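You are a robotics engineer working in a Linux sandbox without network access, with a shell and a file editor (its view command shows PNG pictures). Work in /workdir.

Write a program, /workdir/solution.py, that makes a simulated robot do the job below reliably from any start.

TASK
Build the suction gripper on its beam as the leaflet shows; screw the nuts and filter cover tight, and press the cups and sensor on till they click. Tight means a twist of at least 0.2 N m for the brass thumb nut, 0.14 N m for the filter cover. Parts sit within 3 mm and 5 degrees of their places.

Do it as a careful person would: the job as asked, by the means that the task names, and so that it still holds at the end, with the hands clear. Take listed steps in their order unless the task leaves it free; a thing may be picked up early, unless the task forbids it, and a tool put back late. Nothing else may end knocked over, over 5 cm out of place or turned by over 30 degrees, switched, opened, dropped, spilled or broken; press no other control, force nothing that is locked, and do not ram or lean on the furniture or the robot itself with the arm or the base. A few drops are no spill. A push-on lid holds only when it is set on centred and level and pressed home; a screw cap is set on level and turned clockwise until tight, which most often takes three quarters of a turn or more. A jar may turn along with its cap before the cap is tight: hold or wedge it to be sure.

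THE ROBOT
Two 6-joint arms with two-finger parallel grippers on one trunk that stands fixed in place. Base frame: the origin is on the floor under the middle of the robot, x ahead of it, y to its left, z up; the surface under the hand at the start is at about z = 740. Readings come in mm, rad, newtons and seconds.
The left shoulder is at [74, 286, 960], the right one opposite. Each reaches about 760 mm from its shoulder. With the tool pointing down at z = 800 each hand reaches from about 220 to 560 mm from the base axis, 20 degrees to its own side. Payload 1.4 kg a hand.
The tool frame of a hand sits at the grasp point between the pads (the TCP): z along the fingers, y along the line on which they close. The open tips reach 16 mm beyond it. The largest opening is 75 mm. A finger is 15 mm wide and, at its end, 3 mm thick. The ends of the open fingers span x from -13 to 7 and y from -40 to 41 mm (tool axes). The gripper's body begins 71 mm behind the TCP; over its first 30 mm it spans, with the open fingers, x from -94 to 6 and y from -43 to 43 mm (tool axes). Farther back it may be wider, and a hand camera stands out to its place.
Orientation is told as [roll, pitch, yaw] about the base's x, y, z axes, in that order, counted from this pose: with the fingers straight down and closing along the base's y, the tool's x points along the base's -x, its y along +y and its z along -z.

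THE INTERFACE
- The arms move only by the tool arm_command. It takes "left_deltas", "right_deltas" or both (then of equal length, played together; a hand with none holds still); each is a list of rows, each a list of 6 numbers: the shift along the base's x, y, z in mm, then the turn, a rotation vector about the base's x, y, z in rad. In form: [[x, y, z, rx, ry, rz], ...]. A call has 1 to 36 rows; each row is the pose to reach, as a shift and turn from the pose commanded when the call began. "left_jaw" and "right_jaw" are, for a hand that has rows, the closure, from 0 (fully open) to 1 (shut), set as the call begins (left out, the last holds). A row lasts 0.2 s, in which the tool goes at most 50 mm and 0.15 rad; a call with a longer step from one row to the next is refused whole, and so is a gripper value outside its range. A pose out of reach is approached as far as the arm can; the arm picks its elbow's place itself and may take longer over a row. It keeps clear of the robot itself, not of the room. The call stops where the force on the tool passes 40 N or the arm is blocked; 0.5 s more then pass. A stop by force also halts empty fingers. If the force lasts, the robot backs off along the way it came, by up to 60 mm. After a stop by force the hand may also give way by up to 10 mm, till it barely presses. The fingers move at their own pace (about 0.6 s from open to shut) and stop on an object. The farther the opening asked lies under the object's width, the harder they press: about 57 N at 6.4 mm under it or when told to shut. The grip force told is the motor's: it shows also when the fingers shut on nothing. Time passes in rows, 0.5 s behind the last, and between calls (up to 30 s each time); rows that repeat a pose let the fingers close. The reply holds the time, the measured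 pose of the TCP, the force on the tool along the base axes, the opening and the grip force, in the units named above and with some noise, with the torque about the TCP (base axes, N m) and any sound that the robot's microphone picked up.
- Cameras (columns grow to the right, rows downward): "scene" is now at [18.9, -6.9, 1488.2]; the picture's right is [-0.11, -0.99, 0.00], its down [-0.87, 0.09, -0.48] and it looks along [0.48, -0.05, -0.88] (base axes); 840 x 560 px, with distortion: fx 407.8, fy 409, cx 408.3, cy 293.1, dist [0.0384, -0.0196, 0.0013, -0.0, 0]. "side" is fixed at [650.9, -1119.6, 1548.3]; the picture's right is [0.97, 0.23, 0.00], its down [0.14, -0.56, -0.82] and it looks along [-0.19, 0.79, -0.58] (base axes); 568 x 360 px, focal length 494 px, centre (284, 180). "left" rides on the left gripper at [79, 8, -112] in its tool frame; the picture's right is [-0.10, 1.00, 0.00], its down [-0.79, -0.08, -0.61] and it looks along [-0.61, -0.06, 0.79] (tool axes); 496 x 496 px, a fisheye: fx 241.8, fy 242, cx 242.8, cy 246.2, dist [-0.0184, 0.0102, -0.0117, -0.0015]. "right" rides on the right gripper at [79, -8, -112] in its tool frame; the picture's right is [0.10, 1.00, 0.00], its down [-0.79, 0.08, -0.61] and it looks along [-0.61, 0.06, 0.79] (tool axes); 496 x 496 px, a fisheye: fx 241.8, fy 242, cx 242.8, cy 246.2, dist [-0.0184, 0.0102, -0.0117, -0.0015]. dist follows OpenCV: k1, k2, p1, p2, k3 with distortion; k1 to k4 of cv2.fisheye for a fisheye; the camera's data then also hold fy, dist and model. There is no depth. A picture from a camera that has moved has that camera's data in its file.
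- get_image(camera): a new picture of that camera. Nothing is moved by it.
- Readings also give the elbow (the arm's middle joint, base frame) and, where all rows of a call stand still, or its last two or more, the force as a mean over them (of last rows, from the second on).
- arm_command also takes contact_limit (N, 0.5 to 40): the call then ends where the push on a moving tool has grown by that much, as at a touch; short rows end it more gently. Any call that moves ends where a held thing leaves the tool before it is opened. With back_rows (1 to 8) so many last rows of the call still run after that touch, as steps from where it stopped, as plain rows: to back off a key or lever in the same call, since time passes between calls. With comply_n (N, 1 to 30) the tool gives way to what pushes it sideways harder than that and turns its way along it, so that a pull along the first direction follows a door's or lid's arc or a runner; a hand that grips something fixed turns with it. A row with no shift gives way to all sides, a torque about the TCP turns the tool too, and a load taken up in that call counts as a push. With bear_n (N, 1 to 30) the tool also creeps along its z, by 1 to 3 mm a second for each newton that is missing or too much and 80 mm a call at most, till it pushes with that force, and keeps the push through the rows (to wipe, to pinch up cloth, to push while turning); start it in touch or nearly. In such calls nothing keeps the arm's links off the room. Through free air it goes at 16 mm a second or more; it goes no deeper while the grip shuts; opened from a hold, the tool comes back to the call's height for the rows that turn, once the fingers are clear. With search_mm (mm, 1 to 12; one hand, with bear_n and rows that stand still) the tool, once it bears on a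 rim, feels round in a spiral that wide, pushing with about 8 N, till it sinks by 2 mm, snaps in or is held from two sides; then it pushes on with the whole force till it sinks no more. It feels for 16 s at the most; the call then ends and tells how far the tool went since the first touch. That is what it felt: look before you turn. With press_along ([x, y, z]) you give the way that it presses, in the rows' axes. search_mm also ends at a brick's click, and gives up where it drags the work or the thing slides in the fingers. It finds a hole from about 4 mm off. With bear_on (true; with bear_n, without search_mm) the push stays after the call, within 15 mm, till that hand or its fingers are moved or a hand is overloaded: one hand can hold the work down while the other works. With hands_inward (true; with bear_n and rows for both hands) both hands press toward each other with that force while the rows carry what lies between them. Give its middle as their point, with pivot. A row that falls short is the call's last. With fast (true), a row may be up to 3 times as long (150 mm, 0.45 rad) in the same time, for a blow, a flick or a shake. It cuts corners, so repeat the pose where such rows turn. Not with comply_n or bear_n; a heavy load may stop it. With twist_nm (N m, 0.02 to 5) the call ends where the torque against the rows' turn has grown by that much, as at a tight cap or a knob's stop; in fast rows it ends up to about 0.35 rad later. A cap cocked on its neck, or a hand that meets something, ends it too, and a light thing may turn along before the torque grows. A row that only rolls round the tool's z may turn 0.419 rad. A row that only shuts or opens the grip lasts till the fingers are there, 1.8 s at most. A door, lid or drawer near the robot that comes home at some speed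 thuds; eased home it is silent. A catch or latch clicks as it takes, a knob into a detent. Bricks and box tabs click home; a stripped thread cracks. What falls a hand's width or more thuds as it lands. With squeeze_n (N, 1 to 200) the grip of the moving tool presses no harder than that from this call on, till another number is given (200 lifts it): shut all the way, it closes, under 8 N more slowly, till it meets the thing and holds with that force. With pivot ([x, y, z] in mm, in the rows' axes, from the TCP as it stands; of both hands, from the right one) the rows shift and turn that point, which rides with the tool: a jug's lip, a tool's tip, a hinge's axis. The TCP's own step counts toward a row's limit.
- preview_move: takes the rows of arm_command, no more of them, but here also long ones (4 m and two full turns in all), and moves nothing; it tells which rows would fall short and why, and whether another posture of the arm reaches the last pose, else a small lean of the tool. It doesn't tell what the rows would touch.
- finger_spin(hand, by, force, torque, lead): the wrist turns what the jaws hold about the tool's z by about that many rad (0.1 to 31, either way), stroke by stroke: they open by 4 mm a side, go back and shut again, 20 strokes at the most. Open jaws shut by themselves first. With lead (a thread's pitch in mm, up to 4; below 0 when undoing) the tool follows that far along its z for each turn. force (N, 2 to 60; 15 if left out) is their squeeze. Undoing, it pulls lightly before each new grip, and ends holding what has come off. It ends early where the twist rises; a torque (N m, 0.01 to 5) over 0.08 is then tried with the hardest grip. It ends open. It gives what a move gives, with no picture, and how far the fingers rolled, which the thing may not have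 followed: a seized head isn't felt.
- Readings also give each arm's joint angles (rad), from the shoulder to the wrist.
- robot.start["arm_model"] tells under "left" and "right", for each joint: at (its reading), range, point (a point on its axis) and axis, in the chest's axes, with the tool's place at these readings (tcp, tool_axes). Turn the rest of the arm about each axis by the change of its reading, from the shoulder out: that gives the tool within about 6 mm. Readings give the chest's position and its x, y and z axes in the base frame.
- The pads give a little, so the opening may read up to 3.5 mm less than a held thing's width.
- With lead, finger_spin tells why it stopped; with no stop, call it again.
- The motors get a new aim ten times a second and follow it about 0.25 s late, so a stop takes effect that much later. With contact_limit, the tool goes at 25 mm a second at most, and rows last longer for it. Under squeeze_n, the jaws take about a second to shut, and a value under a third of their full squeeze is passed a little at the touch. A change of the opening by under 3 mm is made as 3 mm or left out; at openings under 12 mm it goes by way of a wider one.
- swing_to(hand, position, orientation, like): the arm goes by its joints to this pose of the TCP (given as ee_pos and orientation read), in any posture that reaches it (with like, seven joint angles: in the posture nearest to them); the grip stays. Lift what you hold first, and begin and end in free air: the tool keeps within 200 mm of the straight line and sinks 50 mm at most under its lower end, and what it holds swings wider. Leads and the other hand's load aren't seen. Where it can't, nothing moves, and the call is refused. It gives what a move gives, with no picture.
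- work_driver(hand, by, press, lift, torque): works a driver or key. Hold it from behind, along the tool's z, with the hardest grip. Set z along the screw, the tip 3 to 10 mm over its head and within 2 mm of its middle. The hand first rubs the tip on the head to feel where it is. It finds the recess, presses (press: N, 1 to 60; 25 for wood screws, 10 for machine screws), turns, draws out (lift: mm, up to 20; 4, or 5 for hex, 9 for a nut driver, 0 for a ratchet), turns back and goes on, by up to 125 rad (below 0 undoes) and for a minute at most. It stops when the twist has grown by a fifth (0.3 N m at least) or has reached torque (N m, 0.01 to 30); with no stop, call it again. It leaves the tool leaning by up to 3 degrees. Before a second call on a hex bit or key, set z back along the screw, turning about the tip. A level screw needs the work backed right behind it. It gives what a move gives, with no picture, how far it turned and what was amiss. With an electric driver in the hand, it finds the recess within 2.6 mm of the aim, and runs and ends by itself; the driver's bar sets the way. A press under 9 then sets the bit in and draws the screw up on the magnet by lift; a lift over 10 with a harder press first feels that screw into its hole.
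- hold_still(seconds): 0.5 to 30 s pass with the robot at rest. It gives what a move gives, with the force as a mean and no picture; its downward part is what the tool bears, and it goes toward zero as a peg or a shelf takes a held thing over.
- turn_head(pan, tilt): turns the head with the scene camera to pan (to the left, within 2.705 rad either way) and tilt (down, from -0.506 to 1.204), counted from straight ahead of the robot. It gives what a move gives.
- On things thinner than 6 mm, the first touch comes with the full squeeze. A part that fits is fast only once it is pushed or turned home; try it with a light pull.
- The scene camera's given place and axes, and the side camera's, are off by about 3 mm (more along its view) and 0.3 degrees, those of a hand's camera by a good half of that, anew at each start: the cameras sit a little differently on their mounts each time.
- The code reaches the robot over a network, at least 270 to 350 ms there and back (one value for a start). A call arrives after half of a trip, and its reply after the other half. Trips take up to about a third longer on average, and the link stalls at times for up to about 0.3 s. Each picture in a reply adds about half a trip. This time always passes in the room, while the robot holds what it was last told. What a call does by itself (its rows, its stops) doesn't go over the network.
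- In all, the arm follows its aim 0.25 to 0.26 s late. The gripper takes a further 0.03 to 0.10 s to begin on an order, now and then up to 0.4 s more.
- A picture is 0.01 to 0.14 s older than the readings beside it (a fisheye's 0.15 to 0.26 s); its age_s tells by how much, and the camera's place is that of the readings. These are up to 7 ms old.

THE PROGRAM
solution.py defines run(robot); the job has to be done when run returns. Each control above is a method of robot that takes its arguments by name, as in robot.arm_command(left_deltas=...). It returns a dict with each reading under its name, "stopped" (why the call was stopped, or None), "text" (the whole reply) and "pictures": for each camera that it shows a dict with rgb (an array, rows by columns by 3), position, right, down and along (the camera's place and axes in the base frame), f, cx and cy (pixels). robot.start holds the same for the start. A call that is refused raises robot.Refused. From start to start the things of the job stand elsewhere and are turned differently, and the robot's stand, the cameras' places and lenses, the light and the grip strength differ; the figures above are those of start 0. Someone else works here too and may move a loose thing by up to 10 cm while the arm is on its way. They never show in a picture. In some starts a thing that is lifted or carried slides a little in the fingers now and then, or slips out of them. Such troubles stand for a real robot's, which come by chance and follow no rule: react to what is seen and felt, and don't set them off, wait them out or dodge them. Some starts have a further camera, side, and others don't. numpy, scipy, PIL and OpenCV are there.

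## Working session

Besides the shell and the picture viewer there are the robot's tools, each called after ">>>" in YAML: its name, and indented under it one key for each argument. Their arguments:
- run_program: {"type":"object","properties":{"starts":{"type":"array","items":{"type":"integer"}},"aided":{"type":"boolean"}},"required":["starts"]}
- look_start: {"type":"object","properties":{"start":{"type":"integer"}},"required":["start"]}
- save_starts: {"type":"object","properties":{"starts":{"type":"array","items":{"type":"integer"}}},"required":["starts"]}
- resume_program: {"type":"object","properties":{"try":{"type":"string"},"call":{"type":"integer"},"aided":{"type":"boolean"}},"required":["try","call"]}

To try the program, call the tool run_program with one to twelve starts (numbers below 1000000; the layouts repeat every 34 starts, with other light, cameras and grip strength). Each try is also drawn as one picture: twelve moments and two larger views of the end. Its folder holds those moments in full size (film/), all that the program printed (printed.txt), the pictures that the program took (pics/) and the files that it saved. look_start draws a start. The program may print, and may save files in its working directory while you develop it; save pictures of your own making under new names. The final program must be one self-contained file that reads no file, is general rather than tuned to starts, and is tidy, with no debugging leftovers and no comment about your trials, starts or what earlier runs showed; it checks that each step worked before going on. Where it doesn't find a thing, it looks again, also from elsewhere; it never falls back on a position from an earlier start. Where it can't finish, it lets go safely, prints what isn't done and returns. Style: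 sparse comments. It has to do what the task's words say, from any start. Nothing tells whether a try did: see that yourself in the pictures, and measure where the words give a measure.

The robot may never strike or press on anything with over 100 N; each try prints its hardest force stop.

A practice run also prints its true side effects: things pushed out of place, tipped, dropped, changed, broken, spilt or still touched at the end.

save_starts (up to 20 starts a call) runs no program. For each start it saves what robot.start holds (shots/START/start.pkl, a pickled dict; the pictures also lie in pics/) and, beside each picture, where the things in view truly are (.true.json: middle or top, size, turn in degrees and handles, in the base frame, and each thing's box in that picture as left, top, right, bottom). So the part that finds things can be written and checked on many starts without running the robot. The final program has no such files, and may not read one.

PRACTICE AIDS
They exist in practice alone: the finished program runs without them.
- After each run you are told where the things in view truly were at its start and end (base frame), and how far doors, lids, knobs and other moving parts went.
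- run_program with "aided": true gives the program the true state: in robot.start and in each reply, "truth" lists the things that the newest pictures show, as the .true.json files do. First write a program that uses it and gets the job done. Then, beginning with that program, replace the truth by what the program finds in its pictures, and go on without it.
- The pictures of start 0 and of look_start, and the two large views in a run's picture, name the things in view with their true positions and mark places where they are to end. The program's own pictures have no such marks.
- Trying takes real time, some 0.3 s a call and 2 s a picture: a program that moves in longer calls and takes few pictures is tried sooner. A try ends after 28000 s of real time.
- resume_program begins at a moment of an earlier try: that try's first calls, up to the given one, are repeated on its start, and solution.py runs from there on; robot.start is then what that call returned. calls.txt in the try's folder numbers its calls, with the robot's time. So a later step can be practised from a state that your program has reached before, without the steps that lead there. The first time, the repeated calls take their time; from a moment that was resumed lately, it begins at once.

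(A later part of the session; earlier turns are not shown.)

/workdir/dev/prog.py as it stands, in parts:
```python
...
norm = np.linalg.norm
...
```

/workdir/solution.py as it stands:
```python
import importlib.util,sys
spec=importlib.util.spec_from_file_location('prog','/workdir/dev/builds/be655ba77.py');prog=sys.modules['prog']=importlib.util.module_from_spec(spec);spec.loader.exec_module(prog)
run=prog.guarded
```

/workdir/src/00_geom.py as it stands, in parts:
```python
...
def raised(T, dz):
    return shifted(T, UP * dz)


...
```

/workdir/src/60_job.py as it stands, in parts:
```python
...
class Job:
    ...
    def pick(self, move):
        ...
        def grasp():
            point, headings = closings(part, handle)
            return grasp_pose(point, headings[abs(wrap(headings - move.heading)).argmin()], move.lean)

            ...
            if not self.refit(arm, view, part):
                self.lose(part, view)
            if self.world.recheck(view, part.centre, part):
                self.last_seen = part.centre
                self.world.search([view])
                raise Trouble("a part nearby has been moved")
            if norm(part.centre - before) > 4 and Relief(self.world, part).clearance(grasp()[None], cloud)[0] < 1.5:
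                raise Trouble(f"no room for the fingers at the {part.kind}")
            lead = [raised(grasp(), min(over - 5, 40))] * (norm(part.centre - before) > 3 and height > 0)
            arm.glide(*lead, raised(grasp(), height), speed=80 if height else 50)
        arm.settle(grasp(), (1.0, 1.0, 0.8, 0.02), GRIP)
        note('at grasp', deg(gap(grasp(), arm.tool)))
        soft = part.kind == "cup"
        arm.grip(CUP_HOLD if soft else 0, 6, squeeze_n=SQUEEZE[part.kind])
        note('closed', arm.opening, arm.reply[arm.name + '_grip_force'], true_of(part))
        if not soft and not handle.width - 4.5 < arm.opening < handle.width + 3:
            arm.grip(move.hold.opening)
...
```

```bash
cd /workdir; cat src/50_plan.py
```

```text
# ---------------------------------------------------------------- planning

GRIP = np.array([1.0, 0, 8])    # tool axes: the middle of a hold
TIP = np.array([6.0, 0, 15.5])  # and where the shut fingers press
LEAN_STEP = rad(5)
LEANS, HEADINGS = np.arange(-7, 12) * LEAN_STEP, rad(np.arange(-180, 180, 7.5))
RELAY = 3.0                     # cost of setting a part down and taking it up again

# A handle closes along one of the part's axes, or on something round where the axis is None.
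Handle = namedtuple("Handle", "point axis width cost lift", defaults=(0, 0))
HANDLES = {
    "cross arm": [Handle((0, y, 22), 0, 22, cost) for y, cost in ((0, 0), (-28, 2), (28, 2), (-56, 6), (56, 6))]
    + [Handle((0, y, 35), None, 10.6, 7) for y in (-NIPPLE_Y, NIPPLE_Y)],
    "nut": [Handle((0, 0, 13), None, 25.5), Handle((0, 0, 13), None, 25.5, 2, 4.5)],
    "cup": [Handle((0, 0, 13), None, 22.8), Handle((0, 0, 13), None, 22.8, 2, 5.5)],
    "filter": [Handle((0, 0, 16), None, 16), Handle((0, 0, 16), None, 16, 2, 5.5)],
    "cover": [Handle((0, 0, 24), None, 29.6)],
    "sensor": [Handle((0, 0, 20), 1, 33.8), Handle((0, 0, 20), 0, 18, 0.5)],
}
Hold = namedtuple("Hold", "arm handle opening point headings costs")
Move = namedtuple("Move", "cost part hold heading lean seat spot end_heading end_lean", defaults=(None,) * 8)
NO_MOVE = Move(np.inf)


def cheapest(moves):
    return min(moves, key=lambda move: move.cost, default=NO_MOVE)


def lowest_index(costs):
    return np.unravel_index(costs.argmin(), costs.shape)


def grasp_pose(point, heading, lean, reach=GRIP):
    return tool_pose(point, heading, lean) @ pose(None, -reach)


def heading_and_lean(T):
    along = T[:3, 2] @ rz(yaw_of(T))
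    return yaw_of(T), np.arctan2(along[0], -along[2])


@functools.lru_cache(None)
def hand_cloud(hand, opening):
    """Points on the fingers, the gripper's body, the camera and the wrist, in tool axes."""
    z = np.arange(16, -72, -3.0)
    back, front, thick = (np.interp(-z, -FINGER[:, 0], FINGER[:, k]) for k in (1, 2, 3))
    fingers = [np.c_[x, s * (opening / 2 + k * thick), z] for s in (-1, 1) for x in (back, front) for k in (0, 1)]
    tips = corners((-0.5, 2, 4.5), (-opening / 2 - 1, opening / 2 + 1), [16])
    across = np.linspace(-46, 46, 11)
    body = [corners(np.linspace(-94, 13, 12), across, [-65]), corners((-94, 13), across, (-74, -83, -92, -100))]
    camera = apply(nominal_mount(SIDE[hand]), corners((-12, -4, 4, 12), (-12, -4, 4, 12), (-22, -10, 2)))
    wrist = WRIST + 58 * unit(corners(*[(-3, -1, 1, 3)] * 3))
    return np.vstack(fingers + [tips] + body + [camera, wrist]).astype(np.float32)


class Relief:
    """Height map of the table, widened by several margins."""

    MARGINS = (0, 2.5, 5, 7.5, 10)

    def __init__(self, world, without=None, ghosts=()):
        heights = world.ground()
        for body in world.bodies(without, *world.leaflet) + list(ghosts):
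            draw(heights, body)
        self.levels, self.wall = [cv2.dilate(heights, disc(margin)) for margin in self.MARGINS], world.wall

    @staticmethod
    def place(poses, cloud):
        poses = poses.astype(np.float32)
        return cloud @ poses[:, :3, :3].transpose(0, 2, 1) + poses[:, None, :3, 3]

    def clearance(self, poses, cloud):
        """Room round the cloud at each pose; room under it counts for more than room beside it."""
        X = self.place(poses, cloud)
        (i, j), z = cells(X), X[..., 2]
        room, near = np.full(z.shape, 12.0), z - self.levels[-1][i, j] < 5
        i, j, z = i[near], j[near], z[near]
        room[near] = np.min([np.hypot(max(margin - CELL / 2, 0), 2.5 * np.maximum(z - heights[i, j], 0))
                             for margin, heights in zip(self.MARGINS, self.levels)], 0)
        return np.minimum(room.min(1), 0.5 * (self.wall - X[..., 1].max(1)))

    def headroom(self, poses, cloud):
        X = self.place(poses, cloud)
        return (X[..., 2] - cv2.dilate(self.levels[-1], disc(10))[cells(X)]).min(1)


def lean_cost(lean):
    return ((lean - rad(18)) / rad(28))**2


def rate(arm, relief, point, headings, opening, reach=GRIP):
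    """How awkward it is to have the hand at a point, for each heading and lean."""
    T = np.tile(np.eye(4), (len(headings), len(LEANS), 1, 1))
    T[..., :3, :3] = np.array([rz(h) for h in headings])[:, None] @ np.array([ry(-lean) @ DOWN for lean in LEANS])
    T[..., :3, 3] = point - T[..., :3, :3] @ reach
    slack = np.minimum(arm.slack(T), arm.slack(raised(T, 30)) + 0.06)
    room = np.zeros(slack.shape)
    room[slack > 0.12] = relief.clearance(T[slack > 0.12], hand_cloud(arm.name, round(opening)))
    turn = wrap(headings - bearing(point - shoulder(arm.name)))[:, None]
    costs = lean_cost(LEANS) + (turn / rad(75))**2 + 20 * np.maximum(0.45 - slack, 0)**2 + 0.14 * np.maximum(7.5 - room, 0)**2
    return np.where(room > 1.5, costs, np.inf)


def closings(part, handle):
    """Where the fingers take a handle, and the headings at which they close level on it."""
    point, axis = apply(part.T, handle.point), part.T[:3, 2]
    point[2] = max(point[2], apply(part.T, part.shape.hull)[:, 2].min() + 12.5) + handle.lift
    if handle.axis is None:
        return point, HEADINGS if abs(axis[2]) > 0.97 else bearing(axis) + np.array([0, np.pi])
    across = part.T[:3, handle.axis]
    return point, bearing(across) + np.array([-0.5, 0.5] if abs(across[2]) < 0.25 else []) * np.pi


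def tippings(part, heading):
    """Ways to set down a part held at this heading: lean steps to make, the tip that leaves it at rest, and the cost."""
    ahead, aside, up = part.T[:3, 2] @ rz(heading)
    if part.upright or abs(aside) > 0.3:
        return [(0, 0.0, 0.0)]
    ways = []
    for rest in (0, np.pi / 2, -np.pi / 2):
        tip = wrap(np.arctan2(ahead, up) - rest)
        for steps in range(-len(LEANS) + 1, len(LEANS)):
            short = abs(tip - steps * LEAN_STEP)
            if short < rad(19) and abs(steps) <= abs(tip) / LEAN_STEP + 0.5:
                ways.append((steps, tip, (short / rad(14))**2))
    return ways


def stepped(costs, steps):
    """Costs over the leans, read so many steps further on."""
    k = np.arange(len(LEANS)) + steps
    return np.where((k >= 0) & (k < len(LEANS)), costs[..., k % len(LEANS)], np.inf)


class Planner:
    """Chooses hands, holds and places for the things as they stand now."""

    def __init__(self, world, arms):
        self.world, self.arms, self.relief, self.placings = world, arms, Relief(world), {}

    def holds(self, part, relief):
        found, best = [], np.inf
        for handle, (spare, extra) in itertools.product(HANDLES[part.kind], ((16, 0), (9, 1.5))):
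            point, headings = closings(part, handle)
            extra += handle.cost
            if len(headings) == 0 or (len(headings) > 2 and best < extra + 1):
                continue
            trailing = (part.centre - point)[:2] @ [np.cos(headings), np.sin(headings)] < -15
            for arm in self.arms:
                costs = rate(arm, relief, point, headings, handle.width + spare) + extra
                costs[np.ix_(trailing, LEANS > rad(31))] = np.inf
                if np.isfinite(costs.min()):
                    found.append(Hold(arm, handle, handle.width + spare, point, headings, costs))
                    best = min(best, costs.min())
        return found

    def effort(self, part, ghosts=()):
        """The cost of the easiest hold on a part."""
        return min([hold.costs.min() for hold in self.holds(part, Relief(self.world, part, ghosts))] + [np.inf])

    def placing(self, seat, arm, handle, turn):
        """Headings and costs for holding a part at its seat, with room to turn it to and fro."""
        key = seat, arm, handle, turn
        if key not in self.placings:
            point, headings = closings(Part(seat.kind, seat.home @ pose(rz(turn))), handle)
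            costs = sum(rate(arm, self.relief, point, headings + swing, handle.width + 12) for swing in (-0.22, 0.22))
            self.placings[key] = headings, costs + 3.0 * (LEANS < 0)
        return self.placings[key]

    def ease(self, seat):
        handles = [handle for handle in HANDLES[seat.kind] if handle.cost < 3]
        return min(self.placing(seat, arm, handle, 0)[1].min() + handle.cost for arm in self.arms for handle in handles)

    def direct(self, part, holds, seat):
        """The best way to carry a part to its seat in one hold."""
        moves = []
        for hold in holds if part.upright else ():
            if part.kind in ROUND:
                headings, costs = self.placing(seat, hold.arm, hold.handle, 0)
                total = hold.costs.min(0) + costs.min(0)
                k = total.argmin()
                moves.append(Move(total[k], part, hold, hold.headings[hold.costs[:, k].argmin()], LEANS[k],
                                  seat, None, headings[costs[:, k].argmin()], LEANS[k]))
            for turn in (0, np.pi) if hold.handle.axis is not None and hold.handle.cost < 3 else ():
                headings, costs = self.placing(seat, hold.arm, hold.handle, turn)
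                i, k = lowest_index(hold.costs + costs)
                moves.append(Move(hold.costs[i, k] + costs[i, k], part, hold, hold.headings[i], LEANS[k],
                                  seat, None, headings[i], LEANS[k]))
        return cheapest(moves)

    def ghosts(self, kind, bars=None):
        """What will stand on the beam, or on some of its cross arms, by the last part of a kind."""
        order = list(NEEDED)
        return [seat for seat in self.world.seats if not seat.filled and order.index(seat.kind) <= order.index(kind)
                and (bars is None or any(abs(seat.p[1] - bar.p[1]) < 20 for bar in bars))]

    def spots(self, without):
        """Free places on the table, and a map of the room round each cell."""
        taken = np.zeros(GRID.shape[:2], np.float32)
        for body in self.world.bodies(without) + self.ghosts("sensor"):
            draw(taken, body)
        room = cv2.distanceTransform(((taken == 0) & self.world.top).astype(np.uint8), cv2.DIST_L2, 5) * CELL
        reach = np.array([norm(GRID - shoulder(hand)[:2], axis=-1) for hand in SIDE])
        merit = np.where((room > 27) & (reach.min(0) < 620), np.minimum(room, 50) - 0.04 * abs(reach - 470).mean(0), -99)
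        found = []
        while merit.max() > -99 and len(found) < 22:
            found.append(GRID[lowest_index(-merit)])
            merit[norm(GRID - found[-1], axis=-1) < 50] = -99
        return found, room

    def onward(self, part, relief, seats):
        """What it will cost to bring a part to one of the seats from where it would then rest."""
        holds, ease = self.holds(part, relief), min(map(self.ease, seats))
        costs = [hold.costs.min() + 3 * RELAY + ease for hold in holds] + [np.inf]
        if part.upright:
            return min([c - RELAY for c in costs] + [self.direct(part, holds, seat).cost for seat in seats])
        for hold in holds:
            for heading, row in zip(hold.headings, hold.costs) if len(hold.headings) == 2 else ():
                costs += [(row + stepped(lean_cost(LEANS), steps)).min() + cost + RELAY + ease
                          for steps, tip, cost in tippings(part, heading)
                          if (ry(-tip) @ rz(-heading) @ part.T[:3, 2])[2] > 0.9]
        return min(costs)

    def puts(self, part, holds, spots):
        """Ways to set a part down elsewhere: the move, the part at rest there, and a key for its like."""
        relief, headings, tables = Relief(self.world, part), HEADINGS[::2], {}
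        for hold in holds:
            spins = part.kind in ROUND and len(hold.headings) > 2
            for i in [None] if spins else np.argsort(hold.costs.min(1))[:2]:
                rows = hold.costs.argmin(0) if spins else np.full(len(LEANS), i)
                pick, heading = hold.costs[rows, np.arange(len(LEANS))], hold.headings[rows[0]]
                local = pose(rz(-heading)) @ shifted(part.T, -hold.point)
                for steps, tip, extra in tippings(part, heading):
                    if not np.isfinite((pick + stepped(0 * LEANS, steps)).min()):
                        continue
                    tipped = pose(ry(-steps * LEAN_STEP)) @ local
                    height = round(0.5 - apply(tipped, part.shape.hull)[:, 2].min() / 2) * 2 - 1
                    rest = ry(-tip) @ local[:3, :3]
                    plain = part.kind in ROUND and rest[2, 2] > 0.9
                    for n, spot in enumerate(spots):
                        key = hold.arm, n, height, hold.opening
                        if key not in tables:
                            tables[key] = rate(hold.arm, relief, np.r_[spot, TABLE + height], headings, hold.opening)
                        total = pick + stepped(tables[key], steps) + extra + RELAY
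                        for j in [lowest_index(total)[0]] if plain else np.flatnonzero(np.isfinite(total.min(1))):
                            k, R = total[j].argmin(), rz(headings[j])
                            move = Move(total[j, k], part, hold, hold.headings[rows[k]], LEANS[k],
                                        None, spot, headings[j], LEANS[k] + steps * LEAN_STEP)
                            xy = spot + R[:2] @ apply(tipped, part.shape.centre)
                            yield move, R @ rest, xy, (n, plain or tuple(np.round(5 * R @ rest)[:, 1:].flat))

    def relocation(self, part, holds, seats, in_the_way=False):
        """The best way to set a part down where it is easier to take to one of the seats."""
        later, (spots, room) = Relief(self.world, part, self.ghosts(part.kind)), self.spots(None if in_the_way else part)
        outline, ease = part.shape.edges(UP)[0], min(map(self.ease, seats))
        best, known, staying = NO_MOVE, {}, self.onward(part, later, seats)
        for move, R, xy, key in sorted(self.puts(part, holds, spots), key=lambda put: put[0].cost):
            if move.cost + ease >= best.cost:
                break
            if move.cost + ease + (RELAY + 2) * (R[2, 2] < 0.9) >= best.cost:
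                continue
            if key not in known:
                there = self.world.resting(part.kind, R, xy)
                free = room[cells(apply(there.T, outline))].min()
                known[key] = self.onward(there, later, seats) + (max(36 - free, 0) / 14)**2 if free > 10 else np.inf
            if known[key] < staying - 1 or in_the_way:
                best = cheapest([best, move._replace(cost=move.cost + known[key])])
        return best

    def open_seats(self, kind):
        return [seat for seat in self.world.seats if seat.kind == kind and not seat.filled]

    def clearing(self, part):
        return self.relocation(part, self.holds(part, Relief(self.world, part)), self.open_seats(part.kind), True)

    def unloading(self, arm, part, handle):
        """The best way to set down a part that is in the hand."""
        heading, lean = heading_and_lean(arm.tool)
        costs = np.where(abs(LEANS - lean) == abs(LEANS - lean).min(), 0, np.inf)[None]
        hold = Hold(arm, handle, handle.width + 14, apply(arm.tool, GRIP), np.array([heading]), costs)
        return self.relocation(part, [hold], self.open_seats(part.kind), True)

    def next_move(self, kind):
        parts, seats = [part for part in self.world.loose if part.kind == kind], self.open_seats(kind)
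        holds = [self.holds(part, Relief(self.world, part)) for part in parts]
        effort = np.array([min([hold.costs.min() for hold in ways] + [200]) for ways in holds])
        direct = [[self.direct(part, ways, seat) for seat in seats] for part, ways in zip(parts, holds)]
        relayed = effort[:, None] + RELAY + np.minimum([self.ease(seat) for seat in seats], 200)
        costs = np.minimum([[move.cost for move in row] for row in direct], relayed + 1.5)
        due = np.array([seat.p[0] > max(other.p[0] for other in seats) - 50 for seat in seats])
        urge = np.zeros(len(parts))
        if kind == "cross arm":
            urge = np.minimum([self.effort(part, self.ghosts(kind)) for part in parts], effort + 20) - effort
        pairs = [(i, j) for i, j in zip(*linear_sum_assignment(costs * (1 + 0.2 * due)))]
        for i, j in sorted(pairs, key=lambda p: (not due[p[1]], costs[p] - urge[p[0]])):
            move = direct[i][j]
            if move.cost > relayed[i, j] + 0.5:
                move = cheapest([move, self.relocation(parts[i], holds[i], [seats[j]])])
            if np.isfinite(move.cost):
                return self.rescue(move) or move
        return cheapest(self.clearing(other) for part in parts for other in self.world.loose
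                        if other is not part and norm(other.centre - part.centre) < other.shape.radius + 50)

    def rescue(self, move):
        """A move for a part that this cross arm and what goes on it would shut in."""
        if move.seat is None or move.part.kind != "cross arm":
            return None
        bars = [seat for seat in self.world.fitted if seat.kind == "cross arm"] + [move.seat]
        for part in sorted(self.world.loose, key=lambda part: part.p[0]):
            if part is not move.part and part.centre[0] > self.world.beam.p[0] - 150:
                later = self.effort(part, self.ghosts(part.kind, bars))
                if later > 4 and later > self.effort(part) + 1.5:
                    clearing = self.clearing(part)
                    if np.isfinite(clearing.cost):
                        return clearing
        return None

    def stance(self, point, opening, reach=GRIP, without=None):
        """The best hand for a point, with its heading and lean."""
        relief = Relief(self.world, without)
        tables = [rate(arm, relief, point, HEADINGS, opening, reach) for arm in self.arms]
        n, i, k = lowest_index(np.array(tables))
        if not np.isfinite(tables[n][i, k]):
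            raise Trouble("no hand reaches there")
        return self.arms[n], HEADINGS[i], LEANS[k]

    def sweep(self, seat, opening):
        """The best hand and lean for screwing a part, and the headings between which it turns."""
        relief, point, best = Relief(self.world, seat), apply(seat.home, HANDLES[seat.kind][0].point), (np.inf,)
        for arm in self.arms:
            costs = rate(arm, relief, point, HEADINGS, opening) + 3.0 * (LEANS < 0)
            for steps in range(3, 17):
                window = np.array([np.roll(costs, -n, 0) for n in range(steps + 1)])
                total = window.max(0) + window.mean(0) + 3 * (16 / steps - 1)
                i, k = lowest_index(total)
                if total[i, k] < best[0]:
                    best = total[i, k], arm, LEANS[k], HEADINGS[i] + steps * rad(7.5), HEADINGS[i]
        if not np.isfinite(best[0]):
            raise Trouble(f"no room to turn the {seat.kind}")
        return best[1:]
```

```bash
cd /workdir; cat src/10_vision.py
```

```text
# ---------------------------------------------------------------- solids

COLOUR = dict(table=(180, 172, 140), alu=(160, 165, 170), jig=(75, 85, 92), steel=(150, 152, 152),
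              black=(35, 35, 37), brass=(150, 120, 50), blue=(45, 90, 155), red=(160, 50, 42),
              yellow=(190, 155, 45), cover=(72, 76, 82), white=(185, 190, 186), plate=(135, 143, 148),
              lens=(70, 32, 28), bore=(85, 68, 25), paper=(200, 196, 178))


def corners(x, y, z):
    return np.array(list(itertools.product(x, y, z)), float)


class Box:
    def __init__(self, paint, x, y, z):
        self.paint = paint
        self.lo, self.hi = np.sort(np.array([x, y, z], float), 1).T
        self.centre = (self.lo + self.hi) / 2
        self.radius, self.hull = norm(self.hi - self.centre), corners(x, y, z)
        points, tangents = [], []
        for a in range(3):
            b, c = (a + 1) % 3, (a + 2) % 3
            n = max(round((self.hi[a] - self.lo[a]) / 2.5), 1)
            for u, v in itertools.product((self.lo[b], self.hi[b]), (self.lo[c], self.hi[c])):
                X = np.zeros((n, 3))
                X[:, a], X[:, b], X[:, c] = self.lo[a] + (np.arange(n) + 0.5) / n * (self.hi[a] - self.lo[a]), u, v
                points.append(X)
                tangents.append(np.tile(np.eye(3)[a], (n, 1)))
        self.outline = np.vstack(points), np.vstack(tangents)

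    def edges(self, eye):
        return self.outline

    def hit(self, eye, D):
        D = np.where(abs(D) < 1e-9, 1e-9, D)
        a, b = (self.lo - eye) / D, (self.hi - eye) / D
        near = np.minimum(a, b)
        t, face = near.max(1), near.argmax(1)
        ok = (t < np.maximum(a, b).min(1)) & (t > 0)
        return np.where(ok, t, np.inf), -np.sign(D) * (face[:, None] == np.arange(3))

    def distance(self, X):
        d = np.maximum(self.lo - X, X - self.hi)
        return norm(np.maximum(d, 0), axis=1) + np.minimum(d.max(1), 0)


class Cone:
    """A truncated cone or cylinder along z."""

    def __init__(self, paint, xy, z0, z1, r0, r1=None):
        self.paint = paint
        self.base, self.h = np.array([*xy, z0], float), z1 - z0
        self.r0, self.r1 = r0, r0 if r1 is None else r1
        self.slope = (self.r1 - r0) / self.h
        self.centre = self.base + UP * self.h / 2
        self.radius = np.hypot(self.h / 2, max(r0, self.r1))
        a = np.linspace(0, 2 * np.pi, 16, endpoint=False)
        self.hull = np.vstack([np.c_[r * np.cos(a), r * np.sin(a), 0 * a + z] for z, r in ((0, r0), (self.h, self.r1))]) + self.base

    def edges(self, eye):
        points, tangents = [], []
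        for z, r in ((0, self.r0), (self.h, self.r1)):
            a = np.linspace(0, 2 * np.pi, int(max(4 * r, 8)), endpoint=False)
            points.append(np.c_[r * np.cos(a), r * np.sin(a), 0 * a + z])
            tangents.append(np.c_[-np.sin(a), np.cos(a), 0 * a])
        o = eye - self.base
        spread = np.arccos(np.clip((self.r0 + self.slope * o[2]) / (np.hypot(o[0], o[1]) + 1e-9), -1, 1))
        n = int(max(self.h / 1.3, 1))
        z = (np.arange(n) + 0.5) * self.h / n
        r = self.r0 + self.slope * z
        for a in np.arctan2(o[1], o[0]) + np.array([-spread, spread]):
            points.append(np.c_[r * np.cos(a), r * np.sin(a), z])
            tangents.append(np.tile(unit([self.slope * np.cos(a), self.slope * np.sin(a), 1]), (n, 1)))
        return np.vstack(points) + self.base, np.vstack(tangents)

    def hit(self, eye, D):
        o = eye - self.base
        r = self.r0 + self.slope * o[2]
        a = D[:, 0]**2 + D[:, 1]**2 - (self.slope * D[:, 2])**2
        a = np.where(abs(a) < 1e-9, 1e-9, a)
        b = D[:, 0] * o[0] + D[:, 1] * o[1] - r * self.slope * D[:, 2]
        disc = b * b - a * (o[0]**2 + o[1]**2 - r * r)
        t = (-b - np.sqrt(np.maximum(disc, 0))) / a
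        P = o + t[:, None] * D
        t = np.where((disc > 0) & (t > 0) & (P[:, 2] >= 0) & (P[:, 2] <= self.h), t, np.inf)
        N = unit(np.c_[P[:, :2], -self.slope * np.hypot(P[:, 0], P[:, 1])])
        if not 0 <= o[2] <= self.h:
            z, r, sign = (self.h, self.r1, 1) if o[2] > self.h else (0, self.r0, -1)
            s = (z - o[2]) / np.where(abs(D[:, 2]) < 1e-9, 1e-9, D[:, 2])
            cap = (s > 0) & (np.hypot(o[0] + s * D[:, 0], o[1] + s * D[:, 1]) < r)
            t = np.where(cap, s, t)
            N[cap] = sign * UP
        return t, N

    def distance(self, X):
        X = X - self.base
        side = np.hypot(X[:, 0], X[:, 1]) - self.r0 - self.slope * np.clip(X[:, 2], 0, self.h)
        end = np.maximum(-X[:, 2], X[:, 2] - self.h)
        return np.hypot(np.maximum(side, 0), np.maximum(end, 0)) + np.minimum(np.maximum(side, end), 0)


class Shape:
    def __init__(self, solids):
        self.solids, self.hull = solids, np.vstack([s.hull for s in solids])
        self.centre = (self.hull.min(0) + self.hull.max(0)) / 2
        self.radius = norm(self.hull - self.centre, axis=1).max() + 0.5

    def edges(self, eye):
        points, tangents = zip(*(s.edges(eye) for s in self.solids))
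        return np.vstack(points), np.vstack(tangents)

    def distance(self, X):
        return np.min([s.distance(X) for s in self.solids], 0)


class Body:
    """A shape at a pose, squashed along its y by a factor."""

    squash = 1.0

    def __init__(self, shape, T, squash=1.0):
        self.shape, self.T, self.squash = shape, T, squash

    @property
    def p(self):
        return self.T[:3, 3]

    @property
    def centre(self):
        return apply(self.T, self.shape.centre)

    @property
    def frame(self):
        return self.T * [1, self.squash, 1, 1]

    def moved(self, D):
        return Body(self.shape, D @ self.T, self.squash)


def rays_near(solid, eye, D):
    v = solid.centre - eye
    spare = v @ v - solid.radius**2
    return np.flatnonzero(D @ v > np.sqrt(spare) - 1e-6) if spare > 0 else np.arange(len(D))


def cast(bodies, eye, D):
    """Depth and expected colour along rays, and the index of the body met (-1: table, -2: bare steel)."""
    depth = np.where(D[:, 2] < -1e-3, (TABLE_SEEN - eye[2]) / np.minimum(D[:, 2], -1e-3), 1e5)
    colour = np.tile(np.array(COLOUR["table"], float), (len(D), 1))
    who = np.full(len(D), -1)
    for i, body in enumerate(bodies):
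        R = body.T[:3, :3]
        scale = [1, body.squash, 1]
        o, local = (eye - body.p) @ R / scale, D @ R / scale
        stretch = norm(local, axis=1)
        local = local / stretch[:, None]
        near = rays_near(body.shape, o, local)
        local = local[near]
        for solid in body.shape.solids if len(near) else ():
            k = rays_near(solid, o, local)
            if len(k):
                t, N = solid.hit(o, local[k])
                t = t / stretch[near[k]]
                front = t < depth[near[k]]
                k = near[k[front]]
                depth[k], who[k] = t[front], -2 if solid.paint == "steel" else i
                colour[k] = np.outer(0.68 + 0.32 * (N[front] @ R[2]), COLOUR[solid.paint])
    return depth, colour, who


# ---------------------------------------------------------------- pictures

class Lens:
    def __init__(self, picture):
        self.f = np.array([picture["f"], picture.get("fy", picture["f"])])
        self.c = np.array([picture["cx"], picture["cy"]])
        self.dist = np.r_[picture.get("dist", []), np.zeros(5)][:5]
        self.fisheye = picture.get("model") == "fisheye"
        self.size = np.array(picture["rgb"].shape[1::-1])

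    def project(self, X):
        x, y, z, d = X[..., 0], X[..., 1], X[..., 2], self.dist
        if self.fisheye:
            r = np.hypot(x, y) + 1e-9
            t = np.minimum(np.arctan2(r, z), 1.3)
            t2 = t * t
            k = t * (1 + t2 * (d[0] + t2 * (d[1] + t2 * (d[2] + t2 * d[3])))) / r
            u, v = x * k, y * k
        else:
            u, v = x / np.maximum(z, 1e-3), y / np.maximum(z, 1e-3)
            r2 = np.minimum(u * u + v * v, 2.0)
            k = 1 + r2 * (d[0] + r2 * (d[1] + r2 * d[4]))
            u, v = (u * k + 2 * d[2] * u * v + d[3] * (r2 + 2 * u * u),
                    v * k + d[2] * (r2 + 2 * v * v) + 2 * d[3] * u * v)
        return np.stack([u, v], -1) * self.f + self.c

    def rays(self, uv):
        uv = np.asarray(uv, float)
        a = (uv - self.c) / self.f
        for _ in range(5):
            t = norm(a, axis=-1, keepdims=True) + 1e-9
            D = np.concatenate([a * np.sin(t) / t, np.cos(t)] if self.fisheye else [a, 0 * t + 1], -1)
            a = a + (uv - self.project(D)) / self.f
        return unit(D)

    def across(self, M, points, tangents):
        """Image points of edge samples under the pose M, and their image normals."""
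        uv = self.project(apply(M, points))
        return uv, unit(self.project(apply(M, points + 0.1 * tangents)) - uv) @ [[0, 1], [-1, 0]]


def balanced(rgb):
    """The picture scaled so that the table top has its usual colour."""
    image = rgb.astype(np.float32)
    r, g, b = cv2.split(cv2.blur(image, (5, 5)))
    top = (r > 1.08 * b) & (r < 1.9 * b) & (g > 0.8 * r) & (g < 1.08 * r) & (g > 45)
    if top.sum() > 500:
        top &= g >= np.percentile(g[top], 40)
        image *= (np.array(COLOUR["table"]) / np.median(image[top], 0)).astype(np.float32)
    return image


def sample(image, uv):
    uv = uv.astype(np.float32)
    return cv2.remap(image, uv[..., 0], uv[..., 1], cv2.INTER_LINEAR, borderMode=cv2.BORDER_REPLICATE)


def subdued(c):
    return c - 0.55 * c.mean(-1, keepdims=True)


def gauge(a, b):
    """Colour weights under which the step from a to b reads 1; blind to shade beside a strong colour."""
    sat_a, sat_b = (np.ptp(c, axis=1) / c.max(1) for c in (a, b))
    pale, step = unit(np.where((sat_a > sat_b)[:, None], b, a)), b - a
    hue = step - pale * (step * pale).sum(1, keepdims=True)
    strong = (np.maximum(sat_a, sat_b) > 0.5) & (norm(hue, axis=1) > 8)
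    d = unit(np.where(strong[:, None], hue + 0.08 * step, subdued(subdued(step))))
    return d / np.maximum((d * step).sum(1, keepdims=True), 1)


def match(image, uv, normals, gauges, reach):
    """Offset of the likeliest edge along each normal, and its quality."""
    s = np.arange(-reach - 1, reach + 1.05, 0.5)
    line = uv[:, None] + s[None, :, None] * normals[:, None]
    along = (normals @ [[0, -1], [1, 0]])[:, None]
    v = np.einsum("nsc,nc->ns", sum(sample(image, line + k * along) for k in (-1, 0, 1)) / 3, gauges)
    s, slope = s[2:-2], 0.8 * (v[:, 4:] - v[:, :-4] + 2 * (v[:, 3:-1] - v[:, 1:-3]))
    quality = np.minimum(slope, 1.0) - 0.25 * np.clip(slope - 2, 0, 2)
    peak = np.zeros(slope.shape, bool)
    peak[:, 1:-1] = (slope[:, 1:-1] >= slope[:, :-2]) & (slope[:, 1:-1] > slope[:, 2:]) & (quality[:, 1:-1] > 0.15)
    merit = peak * np.sqrt(np.maximum(quality, 0)) * np.exp(-0.5 * (s / (0.7 * reach))**2)
    i, j = np.arange(len(uv)), np.clip(merit.argmax(1), 1, len(s) - 2)
    left, mid, right = slope[i, j - 1], slope[i, j], slope[i, j + 1]
    offset = s[j] + 0.5 * np.clip(0.5 * (left - right) / np.minimum(left - 2 * mid + right, -1e-6), -0.5, 0.5)
    return offset, np.where(merit[i, j] > 0, np.clip(quality[i, j] * 1.5, 0, 1), 0)


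class Fit:
    """Result of an edge fit: the twist x about a centre, as a pose D, and the picture's information on it."""

    def __init__(self, x, centre, info=None, score=0.0, count=0.0):
        self.x, self.D, self.score, self.count = x, twist(x, centre), score, count
        self.info = np.zeros((6, 6)) if info is None else info


class View:
    def __init__(self, picture, camera=None):
        self.lens, self.image = Lens(picture), balanced(picture["rgb"])
        U, _, V = np.linalg.svd(np.c_[picture["right"], picture["down"], picture["along"]])
        self.told = pose(U @ V, picture["position"])
        self.C = self.told if camera is None else camera
        free = np.zeros(self.image.shape[:2], np.uint8)
        free[4:-4, 4:-4] = 1
        if self.lens.fisheye:
            free &= cv2.circle(0 * free, tuple(int(n) for n in self.lens.size // 2), int(self.lens.size[0] / 2), 1, -1)
        self.free = free

    @property
    def eye(self):
        return self.C[:3, 3]

    def project(self, X):
        return self.lens.project(apply(inv(self.C), X))

    def rays(self, uv):
        return self.lens.rays(uv) @ self.C[:3, :3].T

    def on_level(self, uv, z):
        D = self.rays(uv)
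        return self.eye + D * (z - self.eye[2]) / np.minimum(D[..., 2:], -1e-3)

    def shows(self, X):
        ij = np.clip(np.round(self.project(X)).astype(int), 0, self.lens.size - 1)
        return (self.free[ij[..., 1], ij[..., 0]] > 0) & ((X - self.eye) @ self.C[:3, 2] > 0)

    def balance(self, centre):
        """Scales the colours again, by the table top round a point."""
        P = centre + corners(range(-240, 91, 10), range(-420, 421, 10), [0])
        P = P[self.shows(P) & (norm(P - self.eye, axis=1) < 450)]
        if len(P) > 150:
            c = sample(cv2.blur(self.image, (3, 3)), self.project(P)[None])[0] + 1
            warmth = np.log(c[:, 0] / c[:, 2])
            keep = (warmth > 0.12) & (warmth < 0.7) & (c[:, 1] > 0.8 * c[:, 0]) & (c[:, 1] > 70)
            if keep.sum() > 80:
                c = c[keep]
                gain = np.array(COLOUR["table"]) / np.median(c / c[:, 1:2], 0) / np.percentile(c[:, 1], 70)
                self.image *= gain.astype(np.float32)

    def hide(self, corners, margin=2):
        """Leaves out what lies behind the convex hull of these points."""
        t = np.linspace(0, 1, 5)[:, None, None, None]
        uv = self.project((corners[:, None] * t + corners[None] * (1 - t)).reshape(-1, 3))
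        hull = cv2.convexHull(np.round(np.clip(uv, -5000, 5000)).astype(np.int32))
        cv2.fillConvexPoly(self.free, hull, 0)
        cv2.polylines(self.free, [hull], True, 0, 2 * margin)

    def outline(self, body, scene):
        """Visible edge samples of a body: points, tangents, colour gauges and weights."""
        P, G = body.shape.edges(apply(inv(body.T), self.eye) / [1, body.squash, 1])
        P, G = apply(body.frame, P), G @ body.frame[:3, :3].T
        seen = self.shows(P)
        P, G = P[seen], G[seen]
        P[:, 2] = np.maximum(P[:, 2], TABLE_SEEN)
        uv, far = self.project(P), norm(P - self.eye, axis=1)
        along = (self.project(P + 0.1 * G) - uv) * 10
        n, span = unit(along) @ [[0, 1], [-1, 0]], norm(along, axis=1)
        D = np.vstack([unit(P - self.eye)] + [self.rays(uv + k * n) for k in (-0.3, 0.3, -2.2, 2.2)])
        depth, colour, who = cast(scene, self.eye, D)
        depth, colour, shiny = depth.reshape(5, -1), colour.reshape(5, -1, 3), who.reshape(5, -1) == -2
        g = gauge(colour[1], colour[2])
        clutter = np.maximum(abs(((colour[3] - colour[1]) * g).sum(1)), abs(((colour[4] - colour[2]) * g).sum(1)))
        ok = ((depth[0] > far - 0.3) & (norm(subdued(colour[2] - colour[1]), axis=1) > 14) & (clutter < 0.7)
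              & ~shiny[1] & ~shiny[2] & (span * far / self.lens.f[0] > 0.25))
        return P[ok], G[ok], g[ok], np.minimum(span[ok] * 1.2, 1.0)

    def fit(self, bodies, others, spread, reaches=(4, 3, 2, 2), centre=None, start=None):
        """Moves the bodies as one till their edges lie on the picture's; spread is the prior on that twist."""
        centre = bodies[0].p if centre is None else centre
        spread = np.asarray(spread, float)
        prior = np.diag(spread**-2.0) if spread.ndim == 1 else np.linalg.inv(spread)
        x = np.zeros(6) if start is None else np.array(start, float)
        W, drawn = inv(self.C), None
        for reach in reaches:
            D = twist(x, centre)
            if drawn is None or abs(self.lens.project(apply(W @ D, P)) - drawn).max() > 2.5:
                now = [b.moved(D) for b in bodies]
                P, G, gauges, weight = map(np.concatenate, zip(*(self.outline(b, now + others) for b in now)))
                if len(P) < 8:
                    return Fit(x, centre)
                drawn = self.project(P)
                P, G = apply(inv(D), P), G @ D[:3, :3]
            uv, n = self.lens.across(W @ D, P, G)
            offset, quality = match(self.image, uv, n, gauges, reach)
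            steps = np.diag([1e-2] * 3 + [1e-4] * 3)
            J = np.stack([((self.lens.project(apply(W @ twist(x + e, centre), P)) - uv) * n).sum(1) / e.sum()
                          for e in steps], 1)
            scale, dx = max(0.3 * reach, 0.5), np.zeros(6)
            for _ in range(4):
                w = quality * weight / (1 + ((offset - J @ dx) / scale)**2)**2 / (1.6 * max(1, scale))**2
                info = (J.T * w) @ J
                dx = np.linalg.solve(info + prior, (J.T * w) @ offset - prior @ x)
            x = x + dx
        agree = quality * np.exp(-0.5 * ((offset - J @ dx) / 0.7)**2)
        return Fit(x, centre, info, float(weight @ agree / weight.sum()), float(weight.sum()))


def locate(views, body, others, spread, reaches):
    """Fits a body in one view after another. Returns the mean score."""
    doubt, noise = np.diag(np.square(spread)), np.diag(np.minimum(spread, [1.5, 1.5, 1.0, 0.015, 0.015, 0.015])**2)
    scores = []
    for view in views:
        S = doubt + noise
        fit = view.fit([body], others, S, reaches, body.centre)
        W = np.linalg.inv(S)
        body.T = twist(doubt @ W @ fit.x, body.centre) @ body.T
        doubt = doubt - doubt @ (W - W @ np.linalg.solve(fit.info + W, W)) @ doubt
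        scores.append((fit.score * fit.count, fit.count))
    return sum(s for s, _ in scores) / (sum(n for _, n in scores) + 5)
```

```bash
cd /workdir; python3 - <<'E'
s=open('src/60_job.py').read()
s=s.replace("lead = [raised(grasp(), min(over - 5, 40))] * (norm(part.centre - before) > 3 and height > 0)","lead = [raised(grasp(), min(over - 5, 40))] if norm(part.centre - before) > 3 and height else []")
open('src/60_job.py','w').write(s)
E
python3 build.py dev; time timeout 560 python3 dev/mock.py 7 > tmp/mock.log 2>&1; grep -E "=====|TROUBLE|Error|Stopped|built|Not done" tmp/mock.log | cut -c1-200; tail -5 tmp/mock.log; df -h /workdir | tail -1
```

```text
  30   53.8 =====  13.1 sensor    at [443. -76.] tilt 90 left h((0, 0, 20), 1, 0) o43 pick(-91,20) -> [422.5 367.5] (0,20)
  47   84.8 =====   3.3 cup       at [ 494. -106.] tilt 0 right h((0, 0, 13), None, 0) o39 pick(-7,20) -> [ 467.5 -407.5] (-15,20)
  64  115.8 =====   0.3 cross arm at [318.  25.] tilt 0 right h((0, 0, 22), 0, 0) o38 pick(63,20) -> SEAT [538. -70.] (0,20)
  87  155.4 =====   0.5 cross arm at [403.  57.] tilt 0 right h((0, 0, 22), 0, 0) o38 pick(90,20) -> SEAT [ 538. -162.] (0,20)
 111  198.0 =====   4.3 cup       at [617. -19.] tilt 0 left h((0, 0, 13), None, 0) o39 pick(-30,40) -> [372.5 -17.5] (-45,40)
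 130  234.2 =====   1.0 cross arm at [333. 187.] tilt 0 left h((0, 0, 22), 0, 0) o38 pick(-70,25) -> SEAT [537.  22.] (0,25)
 159  283.8 TROUBLE Trouble('the cross arm does not sit on its seat')
 225  401.2 =====   1.4 cross arm at [431. 246.] tilt 0 left h((0, 0, 22), 0, 0) o38 pick(-88,20) -> SEAT [537. 114.] (0,20)
 254  453.0 TROUBLE Trouble('the cross arm does not sit on its seat')
 320  574.2 TROUBLE Trouble('no cross arm was found')
 380  679.8 TROUBLE Trouble('no cross arm was found')
 440  785.4 TROUBLE Trouble('no cross arm was found')
 500  891.0 TROUBLE Trouble('no cross arm was found')
 560  996.6 TROUBLE Trouble('no cross arm was found')
 620 1102.2 TROUBLE Trouble('no cross arm was found')
 680 1207.8 TROUBLE Trouble('no cross arm was found')
 740 1313.4 TROUBLE Trouble('no cross arm was found')
 800 1419.0 TROUBLE Trouble('no cross arm was found')
 860 1524.6 TROUBLE Trouble('no cross arm was found')
 920 1630.2 TROUBLE Trouble('no cross arm was found')
 980 1735.8 TROUBLE Trouble('no cross arm was found')
1040 1841.4 TROUBLE Trouble('no cross arm was found')
1100 1947.0 TROUBLE Trouble('no cross arm was found')
1160 2052.6 TROUBLE Trouble('no cross arm was found')
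Stopped: no cross arm was found
Not done: cross arm, cross arm, nut, nut, nut, nut, cup, cup, cup, cup, cup, cup, cup, cup, filter, cover, sensor
1160 2052.6   blob ['cross arm'] [530.  117.5] 0.87 0.0 None
1160 2052.6   blob ['cross arm'] [530.  117.5] 0.87 0.0 None
1160 2052.6 TROUBLE Trouble('no cross arm was found')
Stopped: no cross arm was found
Not done: cross arm, cross arm, nut, nut, nut, nut, cup, cup, cup, cup, cup, cup, cup, cup, filter, cover, sensor
/dev/vda        252G  4.5G   77G   6% /
real	4m3.802s
user	4m2.681s
sys	0m1.428s
```

```bash
cd /workdir; awk '$1>=128 && $1<=165' tmp/mock.log | cut -c1-200 | head -50
```

```text
 130  234.2 look left 0.96 [ 0.09  0.08  0.6  -0.07 -0.14  0.01]
 130  234.2   refit cup 0.97 169 [ 0.08  0.44 -0.18 -0.    0.    0.  ] [373.08 -14.94 751.5 ]
 130  234.2 checkpoint cpu 24
 130  234.2 =====   1.0 cross arm at [333. 187.] tilt 0 left h((0, 0, 22), 0, 0) o38 pick(-70,25) -> SEAT [537.  22.] (0,25)
 132  237.2 look left 0.97 [-0.39  0.09 -0.06 -0.06  0.03  0.03]
 132  237.2   refit cross arm 0.97 233 [ 0.3   0.05 -0.09  0.    0.    0.12] [333.37 187.39 763.5 ]
 134  239.4 look left 0.97 [-0.35  0.63  0.05  0.2   0.08  0.1 ]
 134  239.4   refit cross arm 0.95 236 [-0.5  -0.26  0.47 -0.    0.   -0.03] [333.67 187.43 763.41]
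 135  241.4 at grasp [-0.04  0.02 -0.11  0.04 -0.01 -0.1 ]
 136  243.4 closed 21 0 [([338.0, 189.0, 763.0], 0, 20.0, [740.0, 787.0])]
 140  251.4 look left 0.89 [-0.24 -0.8  -0.22  0.01 -0.03 -0.07]
 140  251.4   held cross arm 0.79 183 [-0.64  1.8  -1.29 -0.02 -0.06  0.42] 21
 143  254.8 look left 0.9 [ 0.21  0.1  -0.07  0.03 -0.01  0.16]
 143  254.8   held cross arm 0.75 192 [-0.65  1.8  -1.27 -0.01 -0.06  0.42] 21
 144  256.2 hover [0.6 0. ] [ 0.79  0.05 26.6 ] [-0.02  0.06] []
 145  260.8 twirl cross arm [-7.02  4.3  13.22] [0. 0. 0.] 21
 146  260.8 look left 0.91 [-0.46  0.07  0.15  0.    0.11 -0.15]
 146  260.8   held cross arm 0.75 192 [-0.7   1.84 -1.23  0.   -0.06  0.43] 21
 146  260.8 ONPIN cross arm left [-7.71  4.07 13.18] [ 2.05 -0.99] []
 147  262.8 push [-10.13   6.17  -1.65] [0. 0. 0.]
 148  265.0 push [-8.11  4.89 -5.6 ] [0. 0. 0.]
 149  267.0 push [-8.11  4.89 -5.6 ] [0. 0. 0.]
 153  272.2 look left 0.78 [ 0.25 -0.2   1.51 -0.14 -0.21 -0.12]
 153  272.2   measure cross arm 0.04 209 [ 0.05  0.01  0.66 -0.03  0.18 -0.48]
 153  272.2    absent? cross arm [537.42  21.9  798.1 ] 0.04 209.03 0.74
 155  275.0 look left 0.92 [ 0.6   0.45  0.39 -0.03 -0.16  0.13]
 157  278.4 look left 0.81 [-0.08  0.7  -0.31  0.1   0.09  0.03]
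 159  283.8 look left 0.86 [ 0.33 -0.72  0.77 -0.14 -0.26 -0.06]
 159  283.8 examine cross arm 0.1 [-0.6   0.4  22.    2.77  1.23  0.12]
 159  283.8 TROUBLE Trouble('the cross arm does not sit on its seat')
 161  287.4 checkpoint cpu 28
 163  291.0 look left 0.86 [ 0.66  0.89  1.   -0.08 -0.16  0.06]
 165  294.4 look left 0.77 [-0.31  0.34 -0.42  0.08  0.16  0.04]
```

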